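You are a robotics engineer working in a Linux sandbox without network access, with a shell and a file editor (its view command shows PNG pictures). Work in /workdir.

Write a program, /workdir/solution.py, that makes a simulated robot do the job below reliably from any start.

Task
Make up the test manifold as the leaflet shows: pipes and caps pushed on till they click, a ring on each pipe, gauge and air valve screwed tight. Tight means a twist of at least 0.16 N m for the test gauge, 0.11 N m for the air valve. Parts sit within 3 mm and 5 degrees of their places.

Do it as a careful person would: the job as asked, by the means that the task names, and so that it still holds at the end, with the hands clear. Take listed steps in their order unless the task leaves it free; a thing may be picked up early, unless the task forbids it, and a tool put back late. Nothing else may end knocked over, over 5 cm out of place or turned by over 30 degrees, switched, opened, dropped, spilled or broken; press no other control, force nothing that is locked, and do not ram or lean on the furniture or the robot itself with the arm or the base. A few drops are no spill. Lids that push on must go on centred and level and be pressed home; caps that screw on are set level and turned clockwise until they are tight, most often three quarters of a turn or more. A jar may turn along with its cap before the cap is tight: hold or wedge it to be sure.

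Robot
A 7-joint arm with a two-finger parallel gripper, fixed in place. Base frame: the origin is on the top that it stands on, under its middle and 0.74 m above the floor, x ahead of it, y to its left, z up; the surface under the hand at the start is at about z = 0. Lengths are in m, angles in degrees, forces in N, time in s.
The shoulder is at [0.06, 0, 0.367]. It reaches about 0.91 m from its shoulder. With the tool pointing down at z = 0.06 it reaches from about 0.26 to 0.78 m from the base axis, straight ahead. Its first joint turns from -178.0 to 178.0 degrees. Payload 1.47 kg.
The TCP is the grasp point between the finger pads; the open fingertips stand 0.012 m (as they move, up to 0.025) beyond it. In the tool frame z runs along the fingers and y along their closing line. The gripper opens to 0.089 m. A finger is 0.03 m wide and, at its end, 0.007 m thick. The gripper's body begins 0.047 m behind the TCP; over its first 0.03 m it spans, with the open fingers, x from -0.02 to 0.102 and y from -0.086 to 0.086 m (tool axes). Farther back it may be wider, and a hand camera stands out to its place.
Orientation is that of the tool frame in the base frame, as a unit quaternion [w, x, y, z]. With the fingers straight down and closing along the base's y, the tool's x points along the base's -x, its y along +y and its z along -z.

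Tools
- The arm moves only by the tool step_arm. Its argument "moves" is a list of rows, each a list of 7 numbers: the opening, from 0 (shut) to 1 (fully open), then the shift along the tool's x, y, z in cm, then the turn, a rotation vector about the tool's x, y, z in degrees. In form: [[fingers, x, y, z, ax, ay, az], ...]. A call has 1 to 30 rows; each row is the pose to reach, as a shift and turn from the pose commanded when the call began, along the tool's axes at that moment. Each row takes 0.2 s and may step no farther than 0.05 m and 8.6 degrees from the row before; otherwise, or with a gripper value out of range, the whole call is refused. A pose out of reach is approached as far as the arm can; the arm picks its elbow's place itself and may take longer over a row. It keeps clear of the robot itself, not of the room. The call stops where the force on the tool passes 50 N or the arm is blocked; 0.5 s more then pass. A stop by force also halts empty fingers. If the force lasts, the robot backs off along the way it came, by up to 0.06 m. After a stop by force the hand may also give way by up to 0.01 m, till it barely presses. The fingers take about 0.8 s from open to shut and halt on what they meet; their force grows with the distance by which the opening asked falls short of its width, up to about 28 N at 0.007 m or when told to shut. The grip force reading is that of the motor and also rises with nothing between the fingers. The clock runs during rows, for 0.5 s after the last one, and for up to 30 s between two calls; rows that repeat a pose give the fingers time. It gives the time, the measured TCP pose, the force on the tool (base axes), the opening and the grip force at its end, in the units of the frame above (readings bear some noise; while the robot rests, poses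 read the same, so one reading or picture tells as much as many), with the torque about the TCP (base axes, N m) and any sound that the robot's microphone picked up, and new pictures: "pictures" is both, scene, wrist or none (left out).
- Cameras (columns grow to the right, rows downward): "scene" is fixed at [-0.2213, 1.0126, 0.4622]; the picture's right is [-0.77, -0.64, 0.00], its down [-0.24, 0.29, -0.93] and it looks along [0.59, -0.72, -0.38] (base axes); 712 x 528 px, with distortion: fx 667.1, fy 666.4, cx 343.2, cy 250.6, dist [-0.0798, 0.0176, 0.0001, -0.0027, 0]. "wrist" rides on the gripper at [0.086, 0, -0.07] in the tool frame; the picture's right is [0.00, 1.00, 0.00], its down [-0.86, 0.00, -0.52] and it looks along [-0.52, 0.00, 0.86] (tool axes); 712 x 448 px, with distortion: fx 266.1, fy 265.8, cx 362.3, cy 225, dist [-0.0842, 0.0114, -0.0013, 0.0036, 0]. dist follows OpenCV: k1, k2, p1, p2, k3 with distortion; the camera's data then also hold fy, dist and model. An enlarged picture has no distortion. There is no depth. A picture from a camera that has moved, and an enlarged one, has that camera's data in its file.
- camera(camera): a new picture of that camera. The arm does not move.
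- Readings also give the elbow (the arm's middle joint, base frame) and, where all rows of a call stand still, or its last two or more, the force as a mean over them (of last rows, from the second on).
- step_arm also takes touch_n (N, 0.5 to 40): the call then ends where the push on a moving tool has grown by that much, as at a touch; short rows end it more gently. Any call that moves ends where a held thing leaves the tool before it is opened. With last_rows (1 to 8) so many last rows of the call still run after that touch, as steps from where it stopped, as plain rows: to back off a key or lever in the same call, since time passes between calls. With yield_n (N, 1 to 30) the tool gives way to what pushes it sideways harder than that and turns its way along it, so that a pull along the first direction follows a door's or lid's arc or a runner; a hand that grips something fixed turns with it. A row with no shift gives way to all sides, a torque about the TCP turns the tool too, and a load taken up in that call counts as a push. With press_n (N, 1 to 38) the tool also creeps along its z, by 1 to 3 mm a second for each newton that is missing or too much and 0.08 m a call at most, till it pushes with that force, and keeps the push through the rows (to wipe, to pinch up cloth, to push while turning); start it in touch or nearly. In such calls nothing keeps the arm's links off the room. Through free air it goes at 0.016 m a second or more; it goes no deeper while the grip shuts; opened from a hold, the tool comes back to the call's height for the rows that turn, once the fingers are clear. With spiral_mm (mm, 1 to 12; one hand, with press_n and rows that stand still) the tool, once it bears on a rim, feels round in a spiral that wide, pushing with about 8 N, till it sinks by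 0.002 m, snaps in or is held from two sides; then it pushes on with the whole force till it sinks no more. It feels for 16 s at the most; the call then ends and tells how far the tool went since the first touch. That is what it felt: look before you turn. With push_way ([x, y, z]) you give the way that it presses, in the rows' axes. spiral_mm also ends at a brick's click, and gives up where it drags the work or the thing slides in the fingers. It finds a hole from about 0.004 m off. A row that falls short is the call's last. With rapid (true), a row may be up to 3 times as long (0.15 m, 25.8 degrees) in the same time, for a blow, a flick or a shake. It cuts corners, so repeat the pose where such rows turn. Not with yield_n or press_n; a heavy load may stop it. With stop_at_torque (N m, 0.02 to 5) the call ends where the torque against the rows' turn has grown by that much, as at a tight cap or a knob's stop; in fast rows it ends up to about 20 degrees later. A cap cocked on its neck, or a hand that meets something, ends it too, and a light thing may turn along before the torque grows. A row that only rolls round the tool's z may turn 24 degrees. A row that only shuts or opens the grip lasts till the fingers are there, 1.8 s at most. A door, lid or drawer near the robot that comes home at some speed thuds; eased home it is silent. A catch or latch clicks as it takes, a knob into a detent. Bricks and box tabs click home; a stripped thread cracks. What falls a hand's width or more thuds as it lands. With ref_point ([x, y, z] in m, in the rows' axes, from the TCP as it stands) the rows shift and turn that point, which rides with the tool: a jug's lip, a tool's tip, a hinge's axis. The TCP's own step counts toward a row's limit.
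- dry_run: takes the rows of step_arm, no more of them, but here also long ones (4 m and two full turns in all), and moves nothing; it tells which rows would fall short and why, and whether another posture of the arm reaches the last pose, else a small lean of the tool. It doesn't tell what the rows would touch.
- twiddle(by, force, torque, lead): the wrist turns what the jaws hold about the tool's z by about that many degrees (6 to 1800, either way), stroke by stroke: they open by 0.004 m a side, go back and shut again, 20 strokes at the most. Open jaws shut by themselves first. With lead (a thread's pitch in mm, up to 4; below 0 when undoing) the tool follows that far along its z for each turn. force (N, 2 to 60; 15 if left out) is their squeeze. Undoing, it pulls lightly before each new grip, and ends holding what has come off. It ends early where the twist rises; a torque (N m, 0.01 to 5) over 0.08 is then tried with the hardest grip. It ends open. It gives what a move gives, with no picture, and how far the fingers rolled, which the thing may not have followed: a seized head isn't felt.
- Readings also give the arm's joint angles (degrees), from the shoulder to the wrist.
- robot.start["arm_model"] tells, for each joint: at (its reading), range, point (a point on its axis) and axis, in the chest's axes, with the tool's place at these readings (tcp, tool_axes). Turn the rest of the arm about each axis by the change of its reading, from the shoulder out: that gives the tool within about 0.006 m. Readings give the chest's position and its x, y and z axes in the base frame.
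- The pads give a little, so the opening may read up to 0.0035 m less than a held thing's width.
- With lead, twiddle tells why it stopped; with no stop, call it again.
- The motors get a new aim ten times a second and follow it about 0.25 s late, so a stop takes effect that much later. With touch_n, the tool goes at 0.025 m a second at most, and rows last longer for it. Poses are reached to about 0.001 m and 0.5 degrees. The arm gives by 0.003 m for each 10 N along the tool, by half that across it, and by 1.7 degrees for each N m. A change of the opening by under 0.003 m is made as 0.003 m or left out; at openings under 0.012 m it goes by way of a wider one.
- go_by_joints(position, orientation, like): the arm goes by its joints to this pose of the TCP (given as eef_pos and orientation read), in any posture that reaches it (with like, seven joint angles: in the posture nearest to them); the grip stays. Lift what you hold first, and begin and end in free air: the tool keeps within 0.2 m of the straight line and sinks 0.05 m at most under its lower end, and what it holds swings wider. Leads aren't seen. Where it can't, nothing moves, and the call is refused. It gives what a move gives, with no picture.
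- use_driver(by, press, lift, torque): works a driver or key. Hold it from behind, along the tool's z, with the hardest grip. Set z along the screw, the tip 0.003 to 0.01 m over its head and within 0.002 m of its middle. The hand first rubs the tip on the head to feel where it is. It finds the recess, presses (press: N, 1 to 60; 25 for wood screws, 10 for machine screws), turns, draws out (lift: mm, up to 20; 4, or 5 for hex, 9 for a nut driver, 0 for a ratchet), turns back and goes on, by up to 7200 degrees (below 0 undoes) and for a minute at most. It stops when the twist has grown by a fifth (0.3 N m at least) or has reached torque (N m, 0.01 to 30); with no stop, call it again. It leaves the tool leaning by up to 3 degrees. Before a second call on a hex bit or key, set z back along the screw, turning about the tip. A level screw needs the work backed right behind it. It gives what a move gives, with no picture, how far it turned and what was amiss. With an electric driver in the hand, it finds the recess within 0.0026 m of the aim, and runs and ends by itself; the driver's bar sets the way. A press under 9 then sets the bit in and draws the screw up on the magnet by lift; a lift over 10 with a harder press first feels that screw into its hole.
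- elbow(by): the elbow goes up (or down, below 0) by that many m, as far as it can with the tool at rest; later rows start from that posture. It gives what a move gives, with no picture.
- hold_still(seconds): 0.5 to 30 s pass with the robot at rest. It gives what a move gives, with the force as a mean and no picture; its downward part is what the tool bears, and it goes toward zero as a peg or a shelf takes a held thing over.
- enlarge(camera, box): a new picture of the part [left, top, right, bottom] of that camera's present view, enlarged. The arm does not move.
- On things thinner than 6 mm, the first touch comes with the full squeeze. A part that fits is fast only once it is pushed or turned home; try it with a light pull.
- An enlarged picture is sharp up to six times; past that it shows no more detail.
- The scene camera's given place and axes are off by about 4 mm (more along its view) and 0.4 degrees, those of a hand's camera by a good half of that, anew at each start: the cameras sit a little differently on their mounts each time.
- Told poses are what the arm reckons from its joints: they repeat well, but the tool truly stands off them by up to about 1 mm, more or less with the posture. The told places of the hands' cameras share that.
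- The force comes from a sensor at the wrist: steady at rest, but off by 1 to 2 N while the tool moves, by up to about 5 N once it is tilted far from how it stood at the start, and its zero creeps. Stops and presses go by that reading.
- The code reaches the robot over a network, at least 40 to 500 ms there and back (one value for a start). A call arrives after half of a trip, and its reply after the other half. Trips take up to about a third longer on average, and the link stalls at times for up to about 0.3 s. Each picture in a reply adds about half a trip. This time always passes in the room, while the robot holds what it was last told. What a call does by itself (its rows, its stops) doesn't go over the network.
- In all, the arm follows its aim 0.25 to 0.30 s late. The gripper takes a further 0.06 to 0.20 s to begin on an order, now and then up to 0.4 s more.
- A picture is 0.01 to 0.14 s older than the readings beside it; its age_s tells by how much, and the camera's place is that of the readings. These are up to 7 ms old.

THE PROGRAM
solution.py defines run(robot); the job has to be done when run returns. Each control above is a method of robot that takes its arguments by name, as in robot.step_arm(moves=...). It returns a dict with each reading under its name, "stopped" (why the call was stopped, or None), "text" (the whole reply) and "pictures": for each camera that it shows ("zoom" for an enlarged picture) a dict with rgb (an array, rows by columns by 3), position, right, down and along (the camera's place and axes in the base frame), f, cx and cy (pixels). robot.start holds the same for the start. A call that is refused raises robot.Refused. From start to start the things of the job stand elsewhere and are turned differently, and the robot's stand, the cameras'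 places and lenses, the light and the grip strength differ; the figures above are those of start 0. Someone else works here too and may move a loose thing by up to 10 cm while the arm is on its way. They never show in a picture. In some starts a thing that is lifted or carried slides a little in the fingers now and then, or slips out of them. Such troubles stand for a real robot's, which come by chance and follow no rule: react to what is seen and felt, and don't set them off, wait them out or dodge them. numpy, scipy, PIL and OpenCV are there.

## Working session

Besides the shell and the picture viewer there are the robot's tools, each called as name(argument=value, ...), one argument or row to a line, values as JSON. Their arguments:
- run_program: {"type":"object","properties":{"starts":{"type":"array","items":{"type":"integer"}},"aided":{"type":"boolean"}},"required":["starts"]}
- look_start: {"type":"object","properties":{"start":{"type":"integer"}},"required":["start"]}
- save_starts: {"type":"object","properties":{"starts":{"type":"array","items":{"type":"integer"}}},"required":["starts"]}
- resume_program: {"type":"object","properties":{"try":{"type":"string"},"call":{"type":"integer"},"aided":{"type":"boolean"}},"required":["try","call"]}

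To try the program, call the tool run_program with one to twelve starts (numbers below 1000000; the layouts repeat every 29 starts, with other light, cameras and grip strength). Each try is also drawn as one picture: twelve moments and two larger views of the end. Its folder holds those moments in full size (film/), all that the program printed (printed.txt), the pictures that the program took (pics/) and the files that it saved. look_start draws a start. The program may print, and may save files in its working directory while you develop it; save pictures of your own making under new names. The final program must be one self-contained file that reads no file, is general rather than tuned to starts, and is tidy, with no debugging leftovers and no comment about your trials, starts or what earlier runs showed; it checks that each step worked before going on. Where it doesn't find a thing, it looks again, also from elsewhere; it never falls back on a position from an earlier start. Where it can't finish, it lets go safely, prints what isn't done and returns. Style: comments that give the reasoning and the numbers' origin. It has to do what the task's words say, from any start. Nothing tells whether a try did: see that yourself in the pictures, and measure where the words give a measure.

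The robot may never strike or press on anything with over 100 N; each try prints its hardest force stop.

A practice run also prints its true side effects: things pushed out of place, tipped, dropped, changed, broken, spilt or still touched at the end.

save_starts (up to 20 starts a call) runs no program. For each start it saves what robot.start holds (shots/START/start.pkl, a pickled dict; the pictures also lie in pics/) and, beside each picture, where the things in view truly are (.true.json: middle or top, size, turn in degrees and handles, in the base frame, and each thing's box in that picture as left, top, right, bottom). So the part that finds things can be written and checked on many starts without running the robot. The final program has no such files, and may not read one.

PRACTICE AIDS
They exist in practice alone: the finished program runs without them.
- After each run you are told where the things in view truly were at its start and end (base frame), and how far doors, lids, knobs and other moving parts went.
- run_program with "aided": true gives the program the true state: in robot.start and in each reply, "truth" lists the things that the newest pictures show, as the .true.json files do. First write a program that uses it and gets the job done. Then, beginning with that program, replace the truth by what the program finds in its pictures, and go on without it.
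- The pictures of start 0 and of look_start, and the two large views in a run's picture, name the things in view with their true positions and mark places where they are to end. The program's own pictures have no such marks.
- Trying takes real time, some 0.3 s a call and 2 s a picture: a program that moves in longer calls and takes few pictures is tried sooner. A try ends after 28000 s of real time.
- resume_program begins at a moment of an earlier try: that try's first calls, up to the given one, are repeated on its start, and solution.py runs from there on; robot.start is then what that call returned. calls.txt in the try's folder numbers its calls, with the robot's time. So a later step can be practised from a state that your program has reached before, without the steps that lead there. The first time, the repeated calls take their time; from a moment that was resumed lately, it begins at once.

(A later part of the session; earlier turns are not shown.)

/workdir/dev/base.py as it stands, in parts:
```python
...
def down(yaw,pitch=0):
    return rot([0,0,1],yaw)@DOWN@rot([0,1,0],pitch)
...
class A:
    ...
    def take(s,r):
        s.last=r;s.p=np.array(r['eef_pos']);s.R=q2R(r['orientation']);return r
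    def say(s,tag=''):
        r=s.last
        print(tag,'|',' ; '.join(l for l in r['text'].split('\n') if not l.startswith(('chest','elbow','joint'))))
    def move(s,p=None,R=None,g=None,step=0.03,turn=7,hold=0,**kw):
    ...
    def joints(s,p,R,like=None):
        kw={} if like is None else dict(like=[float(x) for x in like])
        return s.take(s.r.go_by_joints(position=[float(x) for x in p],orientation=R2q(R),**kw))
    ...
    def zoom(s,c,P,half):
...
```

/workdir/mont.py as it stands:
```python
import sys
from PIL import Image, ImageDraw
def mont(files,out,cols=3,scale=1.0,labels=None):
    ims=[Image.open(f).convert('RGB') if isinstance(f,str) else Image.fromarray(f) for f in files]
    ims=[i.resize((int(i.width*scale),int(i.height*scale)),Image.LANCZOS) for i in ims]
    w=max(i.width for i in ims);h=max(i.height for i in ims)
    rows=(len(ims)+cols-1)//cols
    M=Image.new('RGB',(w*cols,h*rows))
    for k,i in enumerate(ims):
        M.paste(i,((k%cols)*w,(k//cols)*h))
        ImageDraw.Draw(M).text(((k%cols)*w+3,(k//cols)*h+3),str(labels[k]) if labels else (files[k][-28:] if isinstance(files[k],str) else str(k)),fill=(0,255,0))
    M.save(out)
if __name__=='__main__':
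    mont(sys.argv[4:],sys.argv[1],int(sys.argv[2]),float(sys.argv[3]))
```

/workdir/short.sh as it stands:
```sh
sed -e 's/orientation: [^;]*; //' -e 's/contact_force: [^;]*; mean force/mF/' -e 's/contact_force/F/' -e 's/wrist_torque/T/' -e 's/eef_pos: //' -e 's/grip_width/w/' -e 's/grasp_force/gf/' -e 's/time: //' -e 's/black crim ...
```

View /workdir/tmp/a.png

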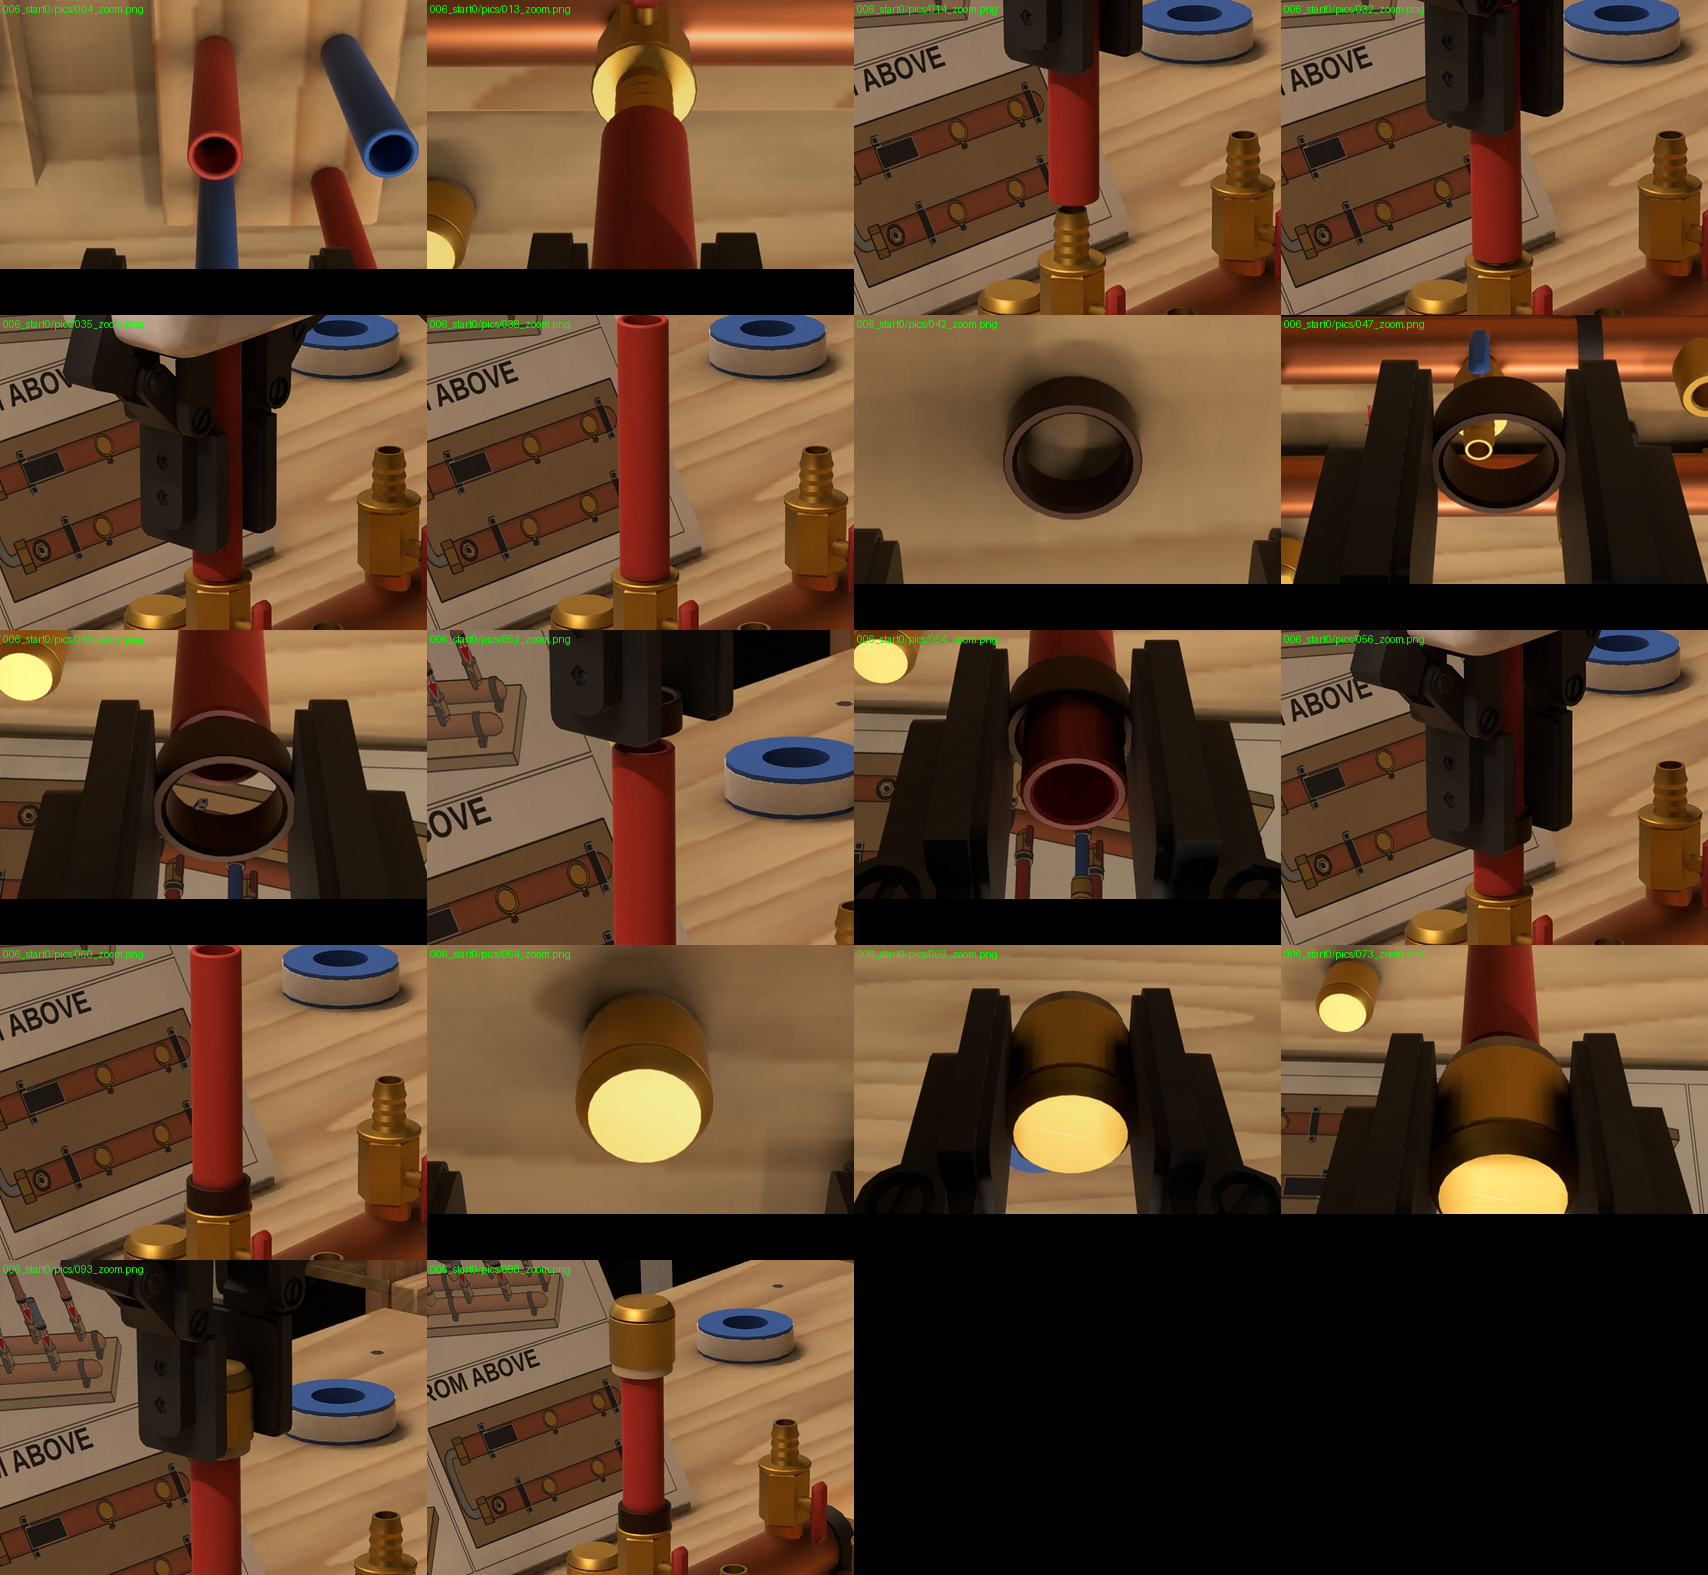

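```bash
cd /workdir
cat > dev/e3.py <<'E'
def tr(a,n):
    print('   TRUTH',[(t['name'],t['centre'],t['yaw'],t['tilt']) for t in (a.truth or []) if n in t['name']])
def rows(a,rs,**kw):
    return a.take(a.r.step_arm(moves=[[a.g]+list(map(float,r)) for r in rs],**kw))
def run(robot):
    a=A(robot);W=1/0.0888
    V=np.array([.295,-.034,.009])
    for yaw,pitch in((0,31),(-13,0),(-103,0)):
        R=down(yaw,pitch);c=V-0.16*(R@[-.518,0,.855])
        a.joints(c-R@[.086,0,-.07]+[0,0,.1],R);a.move(c-R@[.086,0,-.07]);a.zoom('wrist',V,.035);a.move(a.p+[0,0,.1])
    R=down(-89)
    P=np.array([.327,.094,.066]);T=np.array([.34,.385,0])
    a.joints(P+[0,0,.1],R);a.move(g=.05*W,hold=3)
    a.zoom('wrist',P-[0,0,.02],.04);a.zoom('scene',P-[0,0,.026],.05)
    a.move(P,R);a.say('at');a.move(g=0,hold=3);a.say('grip')
    a.move(P+[0,0,.13],R);a.say('up');a.zoom('wrist',a.p-[0,0,.04],.04);tr(a,'gauge')
    a.move(T+[0,0,.2],R);a.move(T+[0,0,.0675+.066+.004],R);a.say('hover');a.zoom('wrist',T+[0,0,.07],.025);a.zoom('scene',T+[0,0,.1],.05);tr(a,'gauge')
    for k in range(3): rows(a,[[0]*6]*2);a.say('still')
    for k in range(4): rows(a,[[.02,0,0,0,0,0]]);a.say('x')
    for k in range(4): rows(a,[[-.02,0,0,0,0,0]]);a.say('-x')
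    rows(a,[[0,0,k*.2,0,0,0] for k in range(1,10)],touch_n=4);a.say('touch');a.zoom('scene',T+[0,0,.1],.05);tr(a,'gauge')
    print(a.last.keys())
    for s in range(8):
        for k in range(3):
            rows(a,[[0,0,0,0,0,6*i] for i in range(1,11)],press_n=4,stop_at_torque=.25);a.say('turn');print(a.last['joint angles'][6],a.last['stopped'])
            if a.last['stopped']:break
        st=a.last['stopped']
        a.zoom('scene',T+[0,0,.1],.05);tr(a,'gauge')
        a.g=.075*W;rows(a,[[0]*6]);a.say('open')
        if st:break
        rows(a,[[0,0,0,0,0,-20*i] for i in range(1,10)]);a.say('back');a.zoom('scene',T+[0,0,.1],.05);tr(a,'gauge')
        a.g=0;rows(a,[[0]*6]);a.say('shut')
    a.move(a.p+[0,0,.1]);a.zoom('scene',T+[0,0,.1],.05);tr(a,'gauge')
E
cat dev/base.py dev/e3.py > solution.py
```

```text
(no output)
```

run_program(
  starts=[7],
  aided=true,
)

```text
start 7: the program ran to its end; ended at 138 s after 84 calls; force stops 0; side effects: none; picture: runs/007_start7/film.png
truly, at the start (base frame, m): black crimp ring middle [0.421, 0.443, 0.004], turned -47.0 degrees; black crimp ring middle [0.369, 0.694, 0.004], turned 28.0 degrees; black crimp ring middle [0.091, 0.559, 0.004], turned 2.0 degrees; black crimp ring middle [0.114, 0.459, 0.004], turned 90.0 degrees; blue pipe stub middle [0.235, 0.6, 0.061], turned -103.0 degrees; blue pipe stub middle [0.283, 0.537, 0.061], turned -103.0 degrees; red pipe stub middle [0.224, 0.551, 0.061], turned -103.0 degrees; red pipe stub middle [0.294, 0.586, 0.061], turned -103.0 degrees; push-fit cap middle [0.345, -0.069, 0.014], turned 15.0 degrees; push-fit cap middle [0.186, 0.267, 0.014], turned -9.0 degrees; push-fit cap middle [0.451, 0.046, 0.014], turned 35.0 degrees;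 test gauge middle [0.327, 0.094, 0.039], turned -89.0 degrees; air valve middle [0.295, -0.034, 0.009], turned 167.0 degrees; peg block middle [0.259, 0.569, 0.017], turned -103.0 degrees; manifold board middle [0.3, 0.32, 0.041], turned -90.0 degrees
truly, at the end (base frame, m): black crimp ring middle [0.421, 0.443, 0.004], turned -47.0 degrees; black crimp ring middle [0.369, 0.694, 0.004], turned 28.0 degrees; black crimp ring middle [0.091, 0.559, 0.004], turned 2.0 degrees; black crimp ring middle [0.114, 0.459, 0.004], turned 90.0 degrees; blue pipe stub middle [0.235, 0.6, 0.061], turned -103.0 degrees; blue pipe stub middle [0.283, 0.537, 0.061], turned -103.0 degrees; red pipe stub middle [0.224, 0.551, 0.061], turned -103.0 degrees; red pipe stub middle [0.294, 0.586, 0.061], turned -103.0 degrees; push-fit cap middle [0.345, -0.069, 0.014], turned 15.0 degrees; push-fit cap middle [0.186, 0.267, 0.014], turned -9.0 degrees; push-fit cap middle [0.451, 0.046, 0.014], turned 35.0 degrees; test gauge middle [0.34, 0.385, 0.097], turned -83.0 degrees; air valve middle [0.295, -0.034, 0.009], turned 167.0 degrees; manifold board middle [0.3, 0.32, 0.041], turned -90.0 degrees; leaflet middle [0.575, 0.331, 0.133], turned -89.0 degrees; peg block middle [0.259, 0.569, 0.017], turned -103.0 degrees
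_width: 0.0241 ; grasp_force: 28.6
49.9 None
turn | time: 115.3 ; eef_pos: [0.3396, 0.3853, 0.1194] ; orientation: [-0.001, 0.968, -0.25, -0.001] ; contact_force: [-2.5, 1.5, 2.8] ; wrist_torque: [-0.06, 0.04, 0.04] ; grip_width: 0.0241 ; grasp_force: 28.1
101.8 None
turn | time: 118.1 ; eef_pos: [0.34, 0.3856, 0.1192] ; orientation: [-0.001, 0.712, -0.702, -0.001] ; contact_force: [-2.9, 1.5, 3.0] ; wrist_torque: [0.0, 0.02, 0.04] ; grip_width: 0.0241 ; grasp_force: 27.9
154.7 None
   TRUTH [('test gauge', [0.34, 0.385, 0.098], 91.0, 0)]
open | time: 120.9 ; eef_pos: [0.34, 0.3858, 0.1189] ; orientation: [-0.001, 0.711, -0.703, -0.001] ; contact_force: [0.1, -0.1, 0.1] ; mean force: [-0.16, 0.07, 0.12] ; wrist_torque: [0.01, 0.03, 0.01] ; grip_width: 0.0751 ; grasp_force: 0.0
back | time: 123.4 ; eef_pos: [0.3401, 0.3855, 0.1173] ; orientation: [0.001, 0.7, 0.714, 0.002] ; contact_force: [-0.2, 0.0, 0.1] ; wrist_torque: [-0.01, -0.03, 0.0] ; grip_width: 0.0751 ; grasp_force: 0.1
   TRUTH [('test gauge', [0.34, 0.385, 0.098], 91.0, 0)]
shut | time: 125.4 ; eef_pos: [0.3399, 0.3855, 0.1172] ; orientation: [0.0, 0.702, 0.713, 0.001] ; contact_force: [-0.9, 0.0, 0.5] ; mean force: [-0.41, 0.01, 0.27] ; wrist_torque: [-0.03, 0.01, 0.01] ; grip_width: 0.0241 ; grasp_force: 27.9
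turn | time: 128.1 ; eef_pos: [0.34, 0.3855, 0.1169] ; orientation: [0.001, 0.964, 0.266, 0.001] ; contact_force: [-1.2, -2.0, 5.4] ; wrist_torque: [-0.01, 0.06, 0.04] ; grip_width: 0.0241 ; grasp_force: 28.6
47.7 None
turn | time: 130.9 ; eef_pos: [0.3403, 0.385, 0.1169] ; orientation: [0.001, 0.968, -0.251, 0.001] ; contact_force: [-1.0, -1.1, 3.0] ; wrist_torque: [-0.03, 0.07, 0.03] ; grip_width: 0.0241 ; grasp_force: 27.6
99.8 None
turn | time: 134.0 ; eef_pos: [0.3402, 0.385, 0.1167] ; orientation: [0.001, 0.751, -0.66, 0.0] ; contact_force: [-0.5, 0.6, 0.3] ; wrist_torque: [0.0, 0.03, -0.26] ; grip_width: 0.0241 ; grasp_force: 28.1 ; stopped in row 10: the torque grew by the amount asked; the commanded pose is now the measured one
146.8 stopped in row 10: the torque grew by the amount asked; the commanded pose is now the measured one
   TRUTH [('test gauge', [0.34, 0.385, 0.097], -83.0, 0)]
open | time: 136.0 ; eef_pos: [0.3402, 0.3848, 0.1166] ; orientation: [0.001, 0.756, -0.654, 0.0] ; contact_force: [0.2, 0.0, 0.1] ; mean force: [0.08, 0.07, 0.11] ; wrist_torque: [0.01, 0.04, 0.0] ; grip_width: 0.0747 ; grasp_force: 0.1
   TRUTH [('test gauge', [0.34, 0.385, 0.097], -83.0, 0)]
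```

```bash
cd /workdir; sh short.sh runs/007_start7/printed.txt | grep -v None | cut -c1-190 | head -52; python3 mont.py tmp/a.png 4 0.66 $(ls runs/007_start7/pics/*zoom.png | head -11) $(ls runs/007_start7/pics/*zoom.png | tail -1)
```

```text
at | 26.1 ; [0.3264, 0.0941, 0.0656] ; F: [-0.2, 0.1, 0.1] ; T: [-0.01, -0.02, 0.01] ; w: 0.05 ; gf: 0.0
grip | 28.1 ; [0.3273, 0.0933, 0.0659] ; mF: [-0.3, 0.26, 0.43] ; T: [0.0, 0.01, 0.0] ; w: 0.0241 ; gf: 27.7
up | 29.9 ; [0.3265, 0.0951, 0.1965] ; F: [-0.3, 0.2, -0.4] ; T: [-0.03, -0.06, 0.01] ; w: 0.0241 ; gf: 28.3
   TRUTH [('test gauge', [0.327, 0.096, 0.169], -89.0, 0), ('gauge block', [0.37, 0.04, 0.01], -90.0, 0)]
hover | 34.4 ; [0.3399, 0.3852, 0.1374] ; F: [0.1, 0.1, -0.4] ; T: [-0.02, 0.01, 0.0] ; w: 0.0241 ; gf: 28.0
   TRUTH [('test gauge', [0.34, 0.385, 0.111], -89.0, 0)]
still | 36.3 ; [0.34, 0.385, 0.1379] ; mF: [0.12, 0.12, -0.48] ; T: [-0.02, 0.01, 0.0] ; w: 0.0241 ; gf: 27.6
still | 37.4 ; [0.34, 0.385, 0.1379] ; mF: [0.08, 0.13, -0.53] ; T: [-0.01, 0.0, 0.0] ; w: 0.0241 ; gf: 28.0
still | 38.6 ; [0.34, 0.385, 0.1379] ; mF: [0.1, 0.13, -0.54] ; T: [-0.04, 0.03, 0.0] ; w: 0.0241 ; gf: 27.9
x | 39.5 ; [0.34, 0.385, 0.1375] ; F: [0.1, 0.2, -0.6] ; T: [-0.03, 0.02, 0.0] ; w: 0.0241 ; gf: 27.8
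x | 40.5 ; [0.34, 0.385, 0.1376] ; F: [0.0, 0.2, -0.5] ; T: [-0.03, 0.01, 0.0] ; w: 0.0241 ; gf: 27.4
x | 41.5 ; [0.34, 0.385, 0.1376] ; F: [0.2, 0.1, -0.5] ; T: [-0.02, 0.03, 0.01] ; w: 0.0241 ; gf: 28.4
x | 42.4 ; [0.34, 0.385, 0.1376] ; F: [0.1, 0.2, -0.5] ; T: [-0.02, 0.02, 0.01] ; w: 0.0241 ; gf: 28.3
-x | 43.4 ; [0.34, 0.385, 0.1376] ; F: [0.2, 0.1, -0.6] ; T: [-0.01, 0.03, 0.0] ; w: 0.0241 ; gf: 27.2
-x | 44.3 ; [0.34, 0.385, 0.1376] ; F: [0.1, 0.2, -0.5] ; T: [-0.02, 0.02, 0.0] ; w: 0.0241 ; gf: 27.8
-x | 45.3 ; [0.34, 0.385, 0.1376] ; F: [0.2, 0.1, -0.6] ; T: [-0.02, 0.02, 0.0] ; w: 0.0241 ; gf: 27.8
-x | 46.3 ; [0.34, 0.385, 0.1376] ; F: [0.1, 0.2, -0.6] ; T: [-0.03, 0.02, 0.0] ; w: 0.0241 ; gf: 27.6
touch | 48.3 ; [0.34, 0.3844, 0.1284] ; F: [0.2, -0.3, 0.4] ; T: [0.02, 0.07, 0.01] ; w: 0.0241 ; gf: 28.0 ; stopped in row 7: the force on the tool changed by as much as was asked; the comm
   TRUTH [('test gauge', [0.34, 0.385, 0.101], -89.0, 0)]
dict_keys(['stopped', 'text', 'time', 'eef_pos', 'orientation', 'F', 'T', 'w', 'gf', 'joint angles', 'elbow', "joints allow a turn about the tool's z of", 'chest position', 'chest axes', 'st
turn | 51.5 ; [0.3395, 0.3848, 0.1281] ; F: [-0.3, -1.1, 3.2] ; T: [-0.05, 0.06, 0.04] ; w: 0.0241 ; gf: 27.8
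turn | 54.2 ; [0.3394, 0.3854, 0.1281] ; F: [-2.0, 2.1, 3.0] ; T: [-0.11, 0.04, 0.03] ; w: 0.0241 ; gf: 27.6
turn | 57.0 ; [0.3399, 0.3856, 0.1279] ; F: [-1.2, 4.3, 2.0] ; T: [-0.1, 0.04, 0.04] ; w: 0.0241 ; gf: 28.5
   TRUTH [('test gauge', [0.34, 0.385, 0.101], 91.0, 0)]
open | 59.8 ; [0.3401, 0.3859, 0.1276] ; mF: [-0.17, 0.43, 0.19] ; T: [-0.03, 0.0, 0.01] ; w: 0.0747 ; gf: 0.0
back | 62.4 ; [0.3404, 0.3851, 0.1263] ; F: [-0.4, -0.3, 0.1] ; T: [0.06, -0.05, 0.02] ; w: 0.0747 ; gf: 0.0
   TRUTH [('test gauge', [0.34, 0.385, 0.101], 91.0, 0)]
shut | 64.3 ; [0.3399, 0.3846, 0.1266] ; mF: [0.1, 0.11, -0.11] ; T: [-0.02, 0.0, 0.02] ; w: 0.0241 ; gf: 28.1
turn | 67.1 ; [0.3394, 0.3849, 0.1264] ; F: [0.0, -0.8, 3.4] ; T: [-0.07, -0.03, 0.04] ; w: 0.0241 ; gf: 27.8
turn | 69.9 ; [0.3395, 0.3853, 0.126] ; F: [-1.2, 1.6, 3.1] ; T: [-0.04, 0.06, 0.04] ; w: 0.0241 ; gf: 28.3
turn | 72.6 ; [0.34, 0.3856, 0.1258] ; F: [-0.4, 3.4, 1.7] ; T: [-0.1, 0.05, 0.04] ; w: 0.0241 ; gf: 28.3
   TRUTH [('test gauge', [0.34, 0.385, 0.1], -89.0, 0)]
open | 74.8 ; [0.3403, 0.3855, 0.1244] ; mF: [-0.07, 0.92, 0.32] ; T: [-0.04, 0.02, 0.01] ; w: 0.0751 ; gf: 0.0
back | 77.4 ; [0.3396, 0.385, 0.124] ; F: [-0.1, 0.8, 0.0] ; T: [-0.1, -0.01, 0.0] ; w: 0.0751 ; gf: 0.2
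   TRUTH [('test gauge', [0.34, 0.385, 0.1], -89.0, 0)]
shut | 79.6 ; [0.3401, 0.385, 0.1243] ; mF: [0.01, 0.04, 0.07] ; T: [-0.03, 0.01, 0.01] ; w: 0.0241 ; gf: 28.3
turn | 82.4 ; [0.3398, 0.3851, 0.1241] ; F: [-1.0, -1.5, 5.4] ; T: [-0.09, 0.06, 0.04] ; w: 0.0241 ; gf: 27.7
turn | 85.1 ; [0.3398, 0.3853, 0.1239] ; F: [-1.9, -0.1, 5.4] ; T: [-0.12, 0.04, 0.04] ; w: 0.0241 ; gf: 27.3
turn | 87.9 ; [0.34, 0.3855, 0.1236] ; F: [-2.8, 0.1, 5.6] ; T: [-0.12, 0.06, 0.04] ; w: 0.0241 ; gf: 27.9
   TRUTH [('test gauge', [0.34, 0.385, 0.099], 91.0, 0)]
open | 90.2 ; [0.3403, 0.385, 0.1236] ; mF: [-0.08, 0.48, 0.29] ; T: [-0.05, 0.01, 0.0] ; w: 0.0747 ; gf: 0.1
back | 92.8 ; [0.3398, 0.3843, 0.1222] ; F: [0.2, 0.3, 0.1] ; T: [-0.04, 0.02, 0.01] ; w: 0.0747 ; gf: 0.0
   TRUTH [('test gauge', [0.34, 0.385, 0.099], 91.0, 0)]
shut | 94.9 ; [0.3398, 0.3846, 0.1221] ; mF: [0.14, 0.71, -0.02] ; T: [-0.02, 0.04, 0.01] ; w: 0.0241 ; gf: 27.8
turn | 97.7 ; [0.3398, 0.3849, 0.1217] ; F: [-0.8, -0.7, 3.5] ; T: [-0.04, 0.03, 0.04] ; w: 0.0241 ; gf: 28.6
turn | 100.5 ; [0.3398, 0.3853, 0.1215] ; F: [-2.4, -0.2, 5.3] ; T: [-0.06, 0.07, 0.04] ; w: 0.0241 ; gf: 27.6
turn | 103.2 ; [0.3402, 0.3854, 0.1213] ; F: [-2.0, 1.5, 2.4] ; T: [-0.06, 0.08, 0.03] ; w: 0.0241 ; gf: 28.0
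   TRUTH [('test gauge', [0.34, 0.385, 0.099], -89.0, 0)]
open | 105.3 ; [0.3403, 0.3848, 0.1196] ; mF: [-0.34, 0.53, 0.72] ; T: [-0.05, 0.04, 0.0] ; w: 0.0751 ; gf: 0.1
back | 107.9 ; [0.3396, 0.3851, 0.1195] ; F: [-0.3, 0.3, -0.1] ; T: [-0.04, -0.01, 0.0] ; w: 0.0751 ; gf: 0.0
   TRUTH [('test gauge', [0.34, 0.385, 0.099], -89.0, 0)]
shut | 109.8 ; [0.3402, 0.3847, 0.1197] ; mF: [-0.34, 0.07, -0.02] ; T: [-0.03, 0.02, 0.01] ; w: 0.0241 ; gf: 27.7
```

View /workdir/tmp/a.png

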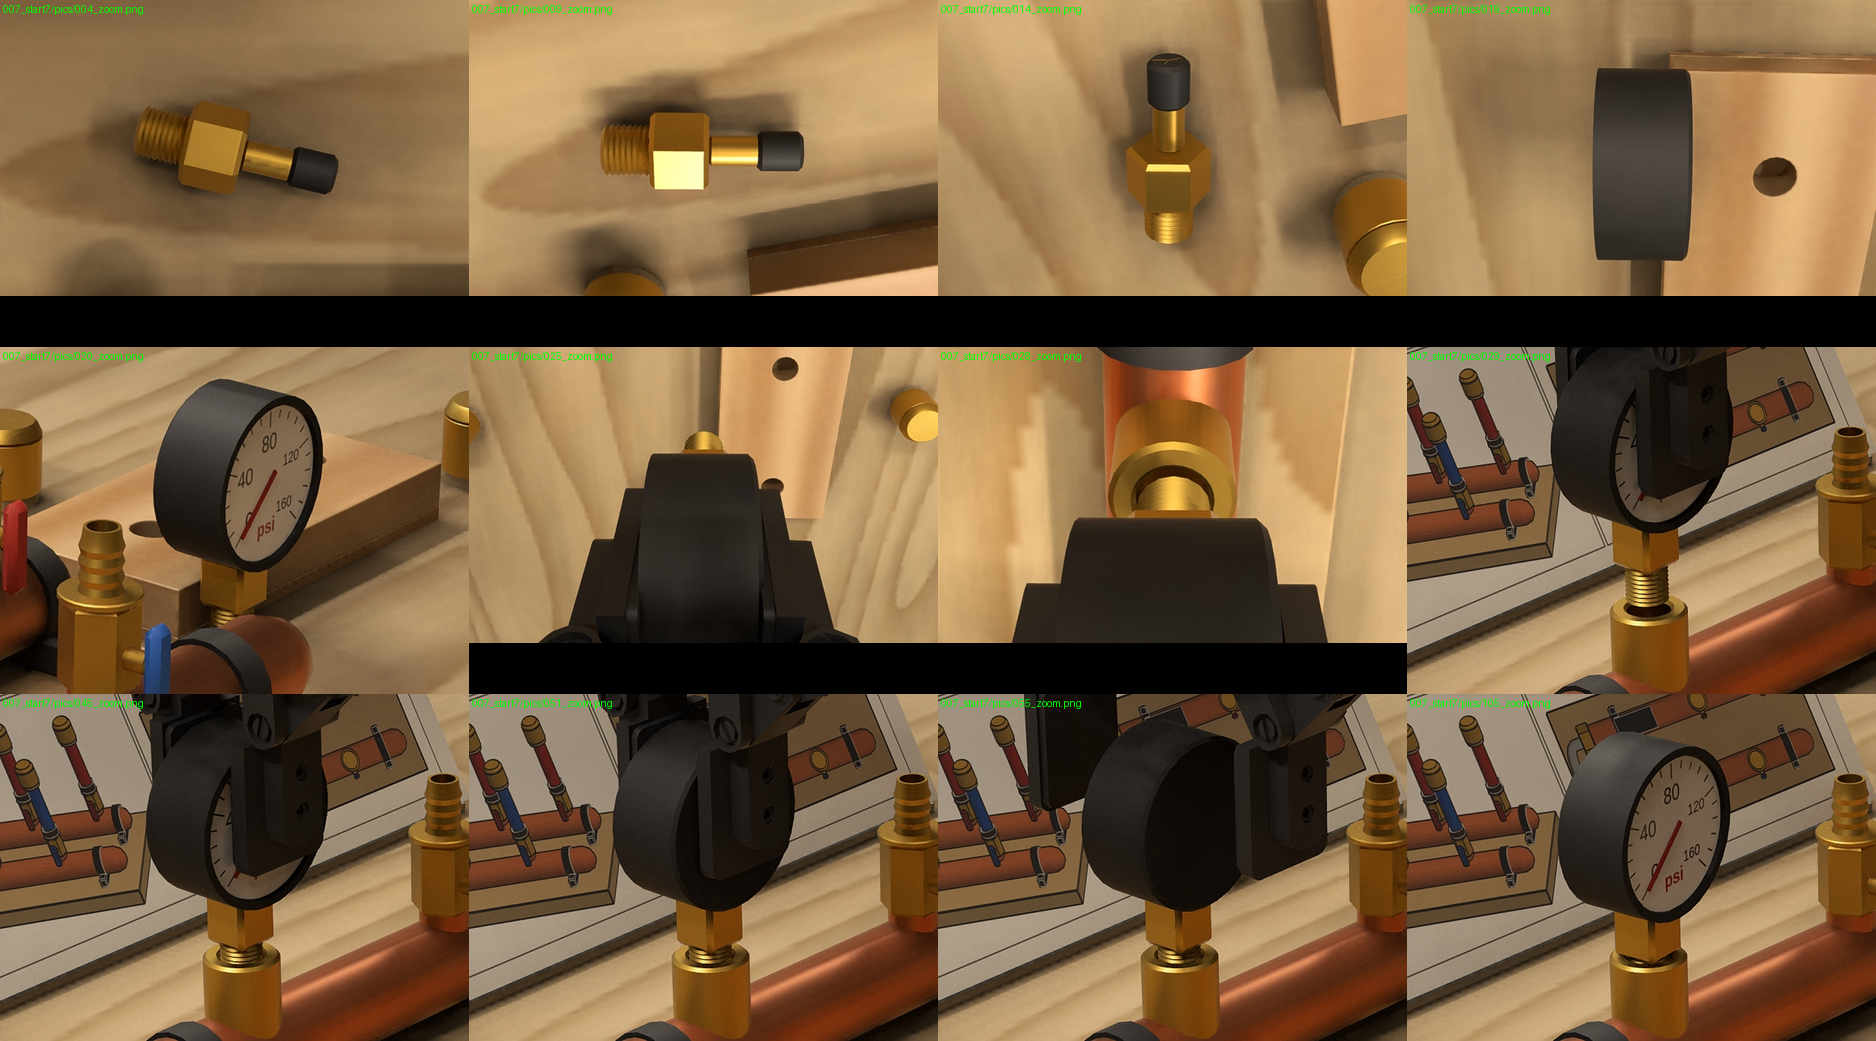

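```bash
cd /workdir
cat > dev/e4.py <<'E'
def tr(a,n):
    print('   TRUTH',[(t['name'],t['centre'],t['yaw'],t['tilt']) for t in (a.truth or []) if n in t['name']])
def rows(a,rs,**kw):
    return a.take(a.r.step_arm(moves=[[a.g]+list(map(float,r)) for r in rs],**kw))
def run(robot):
    a=A(robot);W=1/0.0888
    R=down(-89)
    P=np.array([.327,.094,.066]);T=np.array([.34,.385,0])
    a.joints(P+[0,0,.1],R);a.move(g=.05*W,hold=3)
    p0=a.p.copy();R0=a.R
    def rel(): return tuple((R0.T@(a.p-p0)*1000).round(1).tolist())+tuple(Rot.from_matrix(R0.T@a.R).as_rotvec(degrees=True).round(1).tolist())
    for d,n in((.02,12),(-.05,6),(.1,4),(-.2,3)):
        out=[]
        for k in range(n): rows(a,[[d,0,0,0,0,0]]);out.append(rel()[:3])
        print('dx',d,out)
    out=[]
    for k in range(6): rows(a,[[0,0,-.5,0,0,0],[0,0,-.5,0,0,0],[0]*6,[0]*6]);out.append(rel())
    print('bob',out)
    out=[]
    for k in range(12): rows(a,[[0,0,.1,0,0,0]]);out.append(rel())
    print('dz',out)
    a.move(P,R);a.say('at');a.move(g=0,hold=3);a.say('grip')
    a.move(P+[0,0,.13],R)
    R=down(-40)
    a.move(T+[0,0,.2],R);a.move(T+[0,0,.0675+.066+.004],R);a.say('hover')
    rows(a,[[0,0,k*.2,0,0,0] for k in range(1,10)],touch_n=4);a.say('touch')
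    rows(a,[[0,0,-.2*k,0,0,0] for k in range(1,5)],touch_n=6);a.say('lift');a.zoom('scene',T+[0,0,.1],.05);tr(a,'gauge')
    rows(a,[[0,0,k*.2,0,0,0] for k in range(1,10)],touch_n=4);a.say('touch')
    a.g=.075*W;rows(a,[[0]*6]*4);a.say('open');a.zoom('scene',T+[0,0,.1],.05);tr(a,'gauge')
    a.g=0;rows(a,[[0]*6]);a.say('shut')
    for s in range(6):
        n=18 if s<5 else 12
        rows(a,[[0,0,.004*i,0,0,10*i] for i in range(1,n+1)],stop_at_torque=.09);a.say('turn')
        st=a.last['stopped']
        a.zoom('scene',T+[0,0,.1],.05);tr(a,'gauge')
        if st or s==5:break
        a.g=.075*W;rows(a,[[0]*6]+[[0,0,0,0,0,-20*i] for i in range(1,10)])
        a.g=0;rows(a,[[0]*6])
    for k in range(60):
        rows(a,[[0,0,0,0,0,2]]*2);r=a.last
        print(k,round(np.degrees(np.arctan2(-a.R[1,0],-a.R[0,0])),1),r['wrist_torque'][2],r['grip_width'],r.get('heard'),end=' | ')
        if r['wrist_torque'][2]>.1 and k%3==0:a.zoom('scene',T+[0,0,.1],.05);tr(a,'gauge')
        if r.get('heard'):break
    a.g=.075*W;rows(a,[[0]*6]*4)
    a.move(a.p+[0,0,.1]);a.zoom('scene',T+[0,0,.1],.05);tr(a,'gauge')
    print(' '*3000)
E
cat dev/base.py dev/e4.py > solution.py
```

```text
(no output)
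```

run_program(
  starts=[7],
  aided=true,
)

```text
start 7: the program ran to its end; ended at 199 s after 142 calls; force stops 0; side effects: none; picture: runs/008_start7/film.png
truly, at the start (base frame, m): black crimp ring middle [0.421, 0.443, 0.004], turned -47.0 degrees; black crimp ring middle [0.369, 0.694, 0.004], turned 28.0 degrees; black crimp ring middle [0.091, 0.559, 0.004], turned 2.0 degrees; black crimp ring middle [0.114, 0.459, 0.004], turned 90.0 degrees; blue pipe stub middle [0.235, 0.6, 0.061], turned -103.0 degrees; blue pipe stub middle [0.283, 0.537, 0.061], turned -103.0 degrees; red pipe stub middle [0.224, 0.551, 0.061], turned -103.0 degrees; red pipe stub middle [0.294, 0.586, 0.061], turned -103.0 degrees; push-fit cap middle [0.345, -0.069, 0.014], turned 15.0 degrees; push-fit cap middle [0.186, 0.267, 0.014], turned -9.0 degrees; push-fit cap middle [0.451, 0.046, 0.014], turned 35.0 degrees; test gauge middle [0.327, 0.094, 0.039], turned -89.0 degrees; air valve middle [0.295, -0.034, 0.009], turned 167.0 degrees; peg block middle [0.259, 0.569, 0.017], turned -103.0 degrees; manifold board middle [0.3, 0.32, 0.041], turned -90.0 degrees
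truly, at the end (base frame, m): black crimp ring middle [0.421, 0.443, 0.004], turned -47.0 degrees; black crimp ring middle [0.369, 0.694, 0.004], turned 28.0 degrees; black crimp ring middle [0.091, 0.559, 0.004], turned 2.0 degrees; black crimp ring middle [0.114, 0.459, 0.004], turned 90.0 degrees; blue pipe stub middle [0.235, 0.6, 0.061], turned -103.0 degrees; blue pipe stub middle [0.283, 0.537, 0.061], turned -103.0 degrees; red pipe stub middle [0.224, 0.551, 0.061], turned -103.0 degrees; red pipe stub middle [0.294, 0.586, 0.061], turned -103.0 degrees; push-fit cap middle [0.345, -0.069, 0.014], turned 15.0 degrees; push-fit cap middle [0.186, 0.267, 0.014], turned -9.0 degrees; push-fit cap middle [0.451, 0.046, 0.014], turned 35.0 degrees; test gauge middle [0.321, 0.112, 0.021], turned -76.0 degrees; air valve middle [0.295, -0.034, 0.009], turned 167.0 degrees; manifold board middle [0.3, 0.32, 0.041], turned -90.0 degrees; leaflet middle [0.575, 0.331, 0.133], turned -89.0 degrees; peg block middle [0.259, 0.569, 0.017], turned -103.0 degrees
```

```bash
cd /workdir; sh short.sh $(ls -d runs/* | tail -1)/printed.txt | cut -c1-1100
```

```text
dx 0.02 [(0.0, 0.0, 0.0), (0.7, 1.0, 0.1), (0.6, 1.0, 0.1), (0.6, 1.0, 0.1), (1.3, 0.4, 0.1), (1.3, 0.4, 0.1), (1.3, 0.4, 0.1), (1.3, 0.4, 0.1), (1.3, 0.4, 0.1), (2.2, 1.0, 0.3), (2.7, 0.4, 0.1), (2.7, 0.3, 0.1)]
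dx -0.05 [(2.7, 0.3, 0.1), (1.5, 0.2, 0.2), (1.5, 0.2, 0.2), (0.6, 1.0, 0.3), (0.1, 0.1, 0.5), (0.1, 0.1, 0.5)]
dx 0.1 [(0.1, 0.1, 0.5), (1.6, 0.2, 0.3), (2.9, 0.4, 0.5), (2.8, 0.3, 0.5)]
dx -0.2 [(1.4, 0.2, 0.4), (-0.5, -0.0, 0.5), (-2.2, 0.3, 0.5)]
bob [(-2.5, 0.7, -0.1, -0.0, 0.0, 0.1), (-2.2, 0.5, -0.2, -0.0, 0.0, 0.1), (-2.3, 0.5, -0.4, -0.0, 0.0, 0.1), (-2.9, 0.2, 0.4, -0.0, 0.0, 0.1), (-2.6, 0.2, 0.7, -0.0, 0.0, 0.1), (-2.6, 0.3, -0.0, -0.0, 0.0, 0.1)]
dz [(-2.7, 0.4, 0.9, -0.0, 0.0, 0.1), (-2.5, 0.5, 1.9, -0.0, 0.0, 0.1), (-2.6, 0.2, 3.2, -0.0, 0.0, 0.1), (-2.9, 0.3, 4.3, -0.0, 0.0, 0.1), (-2.6, 0.1, 5.3, -0.0, 0.0, 0.1), (-2.7, -0.0, 6.3, -0.0, 0.0, 0.1), (-2.5, 0.3, 7.2, -0.0, 0.0, 0.1), (-2.2, 0.9, 7.7, -0.1, 0.1, 0.1), (-2.2, 0.5, 8.8, -0.0, 0.0, 0.1), (-2.4, 0.6, 9.9, -0.0, 0.0, 0.1), (-2.4, 0.5, 11.1, -0.0, 0.0, 0.1), (-2.3, 0.1, 12.2, -0.0, 0.0, 0.1)]
at | 50.7 ; [0.3273, 0.0933, 0.0654] ; F: [-0.2, -0.1, 0.0] ; T: [0.0, -0.02, 0.0] ; w: 0.05 ; gf: 0.2
grip | 52.8 ; [0.3275, 0.0936, 0.0656] ; mF: [-0.22, 0.04, 0.26] ; T: [-0.01, 0.0, 0.01] ; w: 0.0241 ; gf: 28.3
hover | 58.4 ; [0.3404, 0.3845, 0.1369] ; F: [0.1, 0.4, -0.4] ; T: [-0.05, 0.02, 0.02] ; w: 0.0 ; gf: 21.3
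touch | 60.9 ; [0.3405, 0.3848, 0.1191] ; F: [-0.2, 0.3, 0.1] ; T: [-0.04, -0.03, 0.01] ; w: 0.0 ; gf: 20.8
lift | 62.5 ; [0.3406, 0.3846, 0.1273] ; F: [0.0, -0.1, 0.0] ; T: [0.0, 0.02, 0.01] ; w: 0.0 ; gf: 20.4
   TRUTH [('test gauge', [0.321, 0.112, 0.021], -76.0, 67)]
touch | 65.4 ; [0.3406, 0.3846, 0.1095] ; F: [0.1, 0.5, 0.4] ; T: [-0.08, 0.02, 0.0] ; w: 0.0 ; gf: 21.4
open | 67.8 ; [0.3405, 0.3845, 0.1092] ; mF: [0.04, 0.45, 0.28] ; T: [-0.07, 0.02, 0.01] ; w: 0.0751 ; gf: 0.0
   TRUTH [('test gauge', [0.321, 0.112, 0.021], -76.0, 67)]
shut | 69.7 ; [0.3405, 0.3844, 0.1091] ; mF: [0.05, 0.45, 0.28] ; T: [-0.05, 0.01, 0.0] ; w: 0.0 ; gf: 22.6
turn | 74.1 ; [0.3407, 0.3857, 0.1091] ; F: [0.2, 0.9, -0.2] ; T: [-0.1, 0.03, 0.01] ; w: 0.0 ; gf: 22.7
   TRUTH [('test gauge', [0.321, 0.112, 0.021], -76.0, 67)]
turn | 84.1 ; [0.3409, 0.385, 0.1082] ; F: [0.2, 0.2, 0.0] ; T: [-0.02, 0.02, 0.02] ; w: 0.0 ; gf: 17.4
   TRUTH [('test gauge', [0.321, 0.112, 0.021], -76.0, 67)]
turn | 94.4 ; [0.3403, 0.3849, 0.1075] ; F: [-0.1, 0.1, 0.0] ; T: [-0.02, -0.01, 0.01] ; w: 0.0 ; gf: 15.5
   TRUTH [('test gauge', [0.321, 0.112, 0.021], -76.0, 67)]
turn | 104.5 ; [0.3405, 0.3841, 0.1065] ; F: [0.6, -0.2, -0.2] ; T: [0.03, 0.09, 0.01] ; w: 0.0 ; gf: 22.6
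   TRUTH [('test gauge', [0.321, 0.112, 0.021], -76.0, 67)]
turn | 115.2 ; [0.3398, 0.3849, 0.1061] ; F: [0.3, 0.2, -0.1] ; T: [-0.04, 0.05, 0.01] ; w: 0.0 ; gf: 22.9
   TRUTH [('test gauge', [0.321, 0.112, 0.021], -76.0, 67)]
turn | 124.3 ; [0.3409, 0.3845, 0.1057] ; F: [0.4, 0.2, -0.1] ; T: [-0.04, 0.06, 0.0] ; w: 0.0 ; gf: 20.9
   TRUTH [('test gauge', [0.321, 0.112, 0.021], -76.0, 67)]
0 -161.7 0.0 0.0 None | 1 -164.1 0.0 0.0 None | 2 -166.1 0.0 0.0 None | 3 -167.9 0.0 0.0 None | 4 -169.9 0.0 0.0 None | 5 -171.7 -0.01 0.0 None | 6 -174.0 0.01 0.0 None | 7 -175.9 0.01 0.0 None | 8 -178.1 0.0 0.0 None | 9 180.0 0.0 0.0 None | 10 178.2 0.0 0.0 None | 11 176.2 0.01 0.0 None | 12 174.2 0.0 0.0 None | 13 172.1 0.0 0.0 None | 14 170.1 0.0 0.0 None | 15 168.3 0.0 0.0 None | 16 166.3 0.01 0.0 None | 17 164.0 0.0 0.0 None | 18 162.2 0.0 0.0 None | 19 160.2 0.01 0.0 None | 20 158.0 0.01 0.0 None | 21 156.2 0.01 0.0 None | 22 154.0 0.0 0.0 None | 23 152.2 0.0 0.0 None | 24 150.2 0.01 0.0 None | 25 148.1 0.01 0.0 None | 26 146.3 0.01 0.0 None | 27 144.0 0.0 0.0 None | 28 142.2 0.0 0.0 None | 29 140.2 0.01 0.0 None | 30 138.1 0.0 0.0 None | 31 136.2 0.01 0.0 None | 32 134.1 0.0 0.0 None | 33 132.1 0.0 0.0 None | 34 130.1 0.0 0.0 None | 35 128.0 0.01 0.0 None | 36 126.0 0.0 0.0 None | 37 124.2 0.0 0.0 None | 38 122.2 0.01 0.0 None | 39 120.1 0.0 0.0 None | 40 118.3 0.0 0.0 None | 41 116.2 0.01 0.0 None | 42 114.0 0.0 0.0 None | 43 112.2 0.01 0.0 None | 44 110.1 0.01 0.0 None | 45
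                                                                                                                                                                                                                                                                                                                                                                                                                                                                                                                                                                                                                                                                                                                                                                                                                                                                                                                                                                                                                                                                                                                                            
```

```bash
cd /workdir; sed -n 44,54p runs/008_start7/calls.txt; ls runs/008_start7/film; python3 -c "
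from PIL import Image
i=Image.open('runs/008_start7/film.png');print(i.size);i.resize((i.width*2//3,i.height*2//3)).save('tmp/a.png')"
```

```text
44 48.3 s step_arm
45 49.3 s step_arm
46 50.7 s step_arm
47 52.8 s step_arm
48 54.2 s step_arm
49 57.0 s step_arm
50 58.4 s step_arm
51 60.9 s step_arm
52 62.5 s step_arm
53 62.7 s enlarge
54 65.4 s step_arm
00_0s.png
01_17s.png
02_28s.png
03_45s.png
04_62s.png
05_74s.png
06_94s.png
07_108s.png
08_132s.png
09_155s.png
10_172s.png
11_199s.png
(1280, 1000)
```

View /workdir/tmp/a.png

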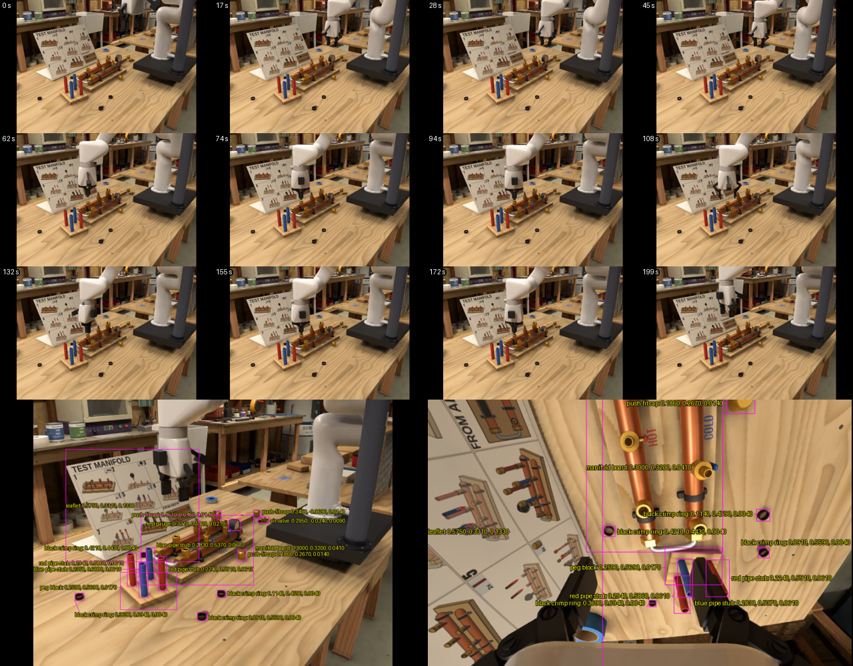

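```bash
cd /workdir
python3 - <<'E'
s=open('dev/e4.py').read()
i=s.index("    for d,n in");j=s.index("    a.move(P,R);a.say('at')")
s=s[:i]+s[j:]
s=s.replace("    a.move(P+[0,0,.13],R)\n","    a.move(P+[0,0,.13],R);a.say('up')\n    if a.last['grip_width']<.02:return\n")
open('dev/e4.py','w').write(s)
E
cat dev/base.py dev/e4.py > solution.py
```

```text
(no output)
```

run_program(
  starts=[7],
  aided=true,
)

```text
start 7: the program ran to its end; ended at 166 s after 113 calls; force stops 0; side effects: none; picture: runs/009_start7/film.png
truly, at the start (base frame, m): black crimp ring middle [0.421, 0.443, 0.004], turned -47.0 degrees; black crimp ring middle [0.369, 0.694, 0.004], turned 28.0 degrees; black crimp ring middle [0.091, 0.559, 0.004], turned 2.0 degrees; black crimp ring middle [0.114, 0.459, 0.004], turned 90.0 degrees; blue pipe stub middle [0.235, 0.6, 0.061], turned -103.0 degrees; blue pipe stub middle [0.283, 0.537, 0.061], turned -103.0 degrees; red pipe stub middle [0.224, 0.551, 0.061], turned -103.0 degrees; red pipe stub middle [0.294, 0.586, 0.061], turned -103.0 degrees; push-fit cap middle [0.345, -0.069, 0.014], turned 15.0 degrees; push-fit cap middle [0.186, 0.267, 0.014], turned -9.0 degrees; push-fit cap middle [0.451, 0.046, 0.014], turned 35.0 degrees; test gauge middle [0.327, 0.094, 0.039], turned -89.0 degrees; air valve middle [0.295, -0.034, 0.009], turned 167.0 degrees; peg block middle [0.259, 0.569, 0.017], turned -103.0 degrees; manifold board middle [0.3, 0.32, 0.041], turned -90.0 degrees
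truly, at the end (base frame, m): black crimp ring middle [0.444, 0.425, 0.004], turned -52.0 degrees; black crimp ring middle [0.369, 0.694, 0.004], turned 28.0 degrees; black crimp ring middle [0.091, 0.559, 0.004], turned 2.0 degrees; black crimp ring middle [0.114, 0.459, 0.004], turned 90.0 degrees; blue pipe stub middle [0.239, 0.615, 0.061], turned -89.0 degrees; blue pipe stub middle [0.298, 0.566, 0.061], turned -90.0 degrees; red pipe stub middle [0.239, 0.566, 0.061], turned -89.0 degrees; red pipe stub middle [0.298, 0.616, 0.061], turned -90.0 degrees; push-fit cap middle [0.345, -0.069, 0.014], turned 15.0 degrees; push-fit cap middle [0.109, 0.323, 0.014], turned 44.0 degrees; push-fit cap middle [0.451, 0.046, 0.014], turned 35.0 degrees; test gauge middle [0.34, 0.383, 0.097], turned -81.0 degrees; air valve middle [0.295, -0.034, 0.009], turned 167.0 degrees; manifold board middle [0.267, 0.361, 0.041], turned -132.0 degrees; leaflet middle [0.575, 0.331, 0.133], turned -89.0 degrees; peg block middle [0.269, 0.591, 0.017], turned -89.0 degrees
```

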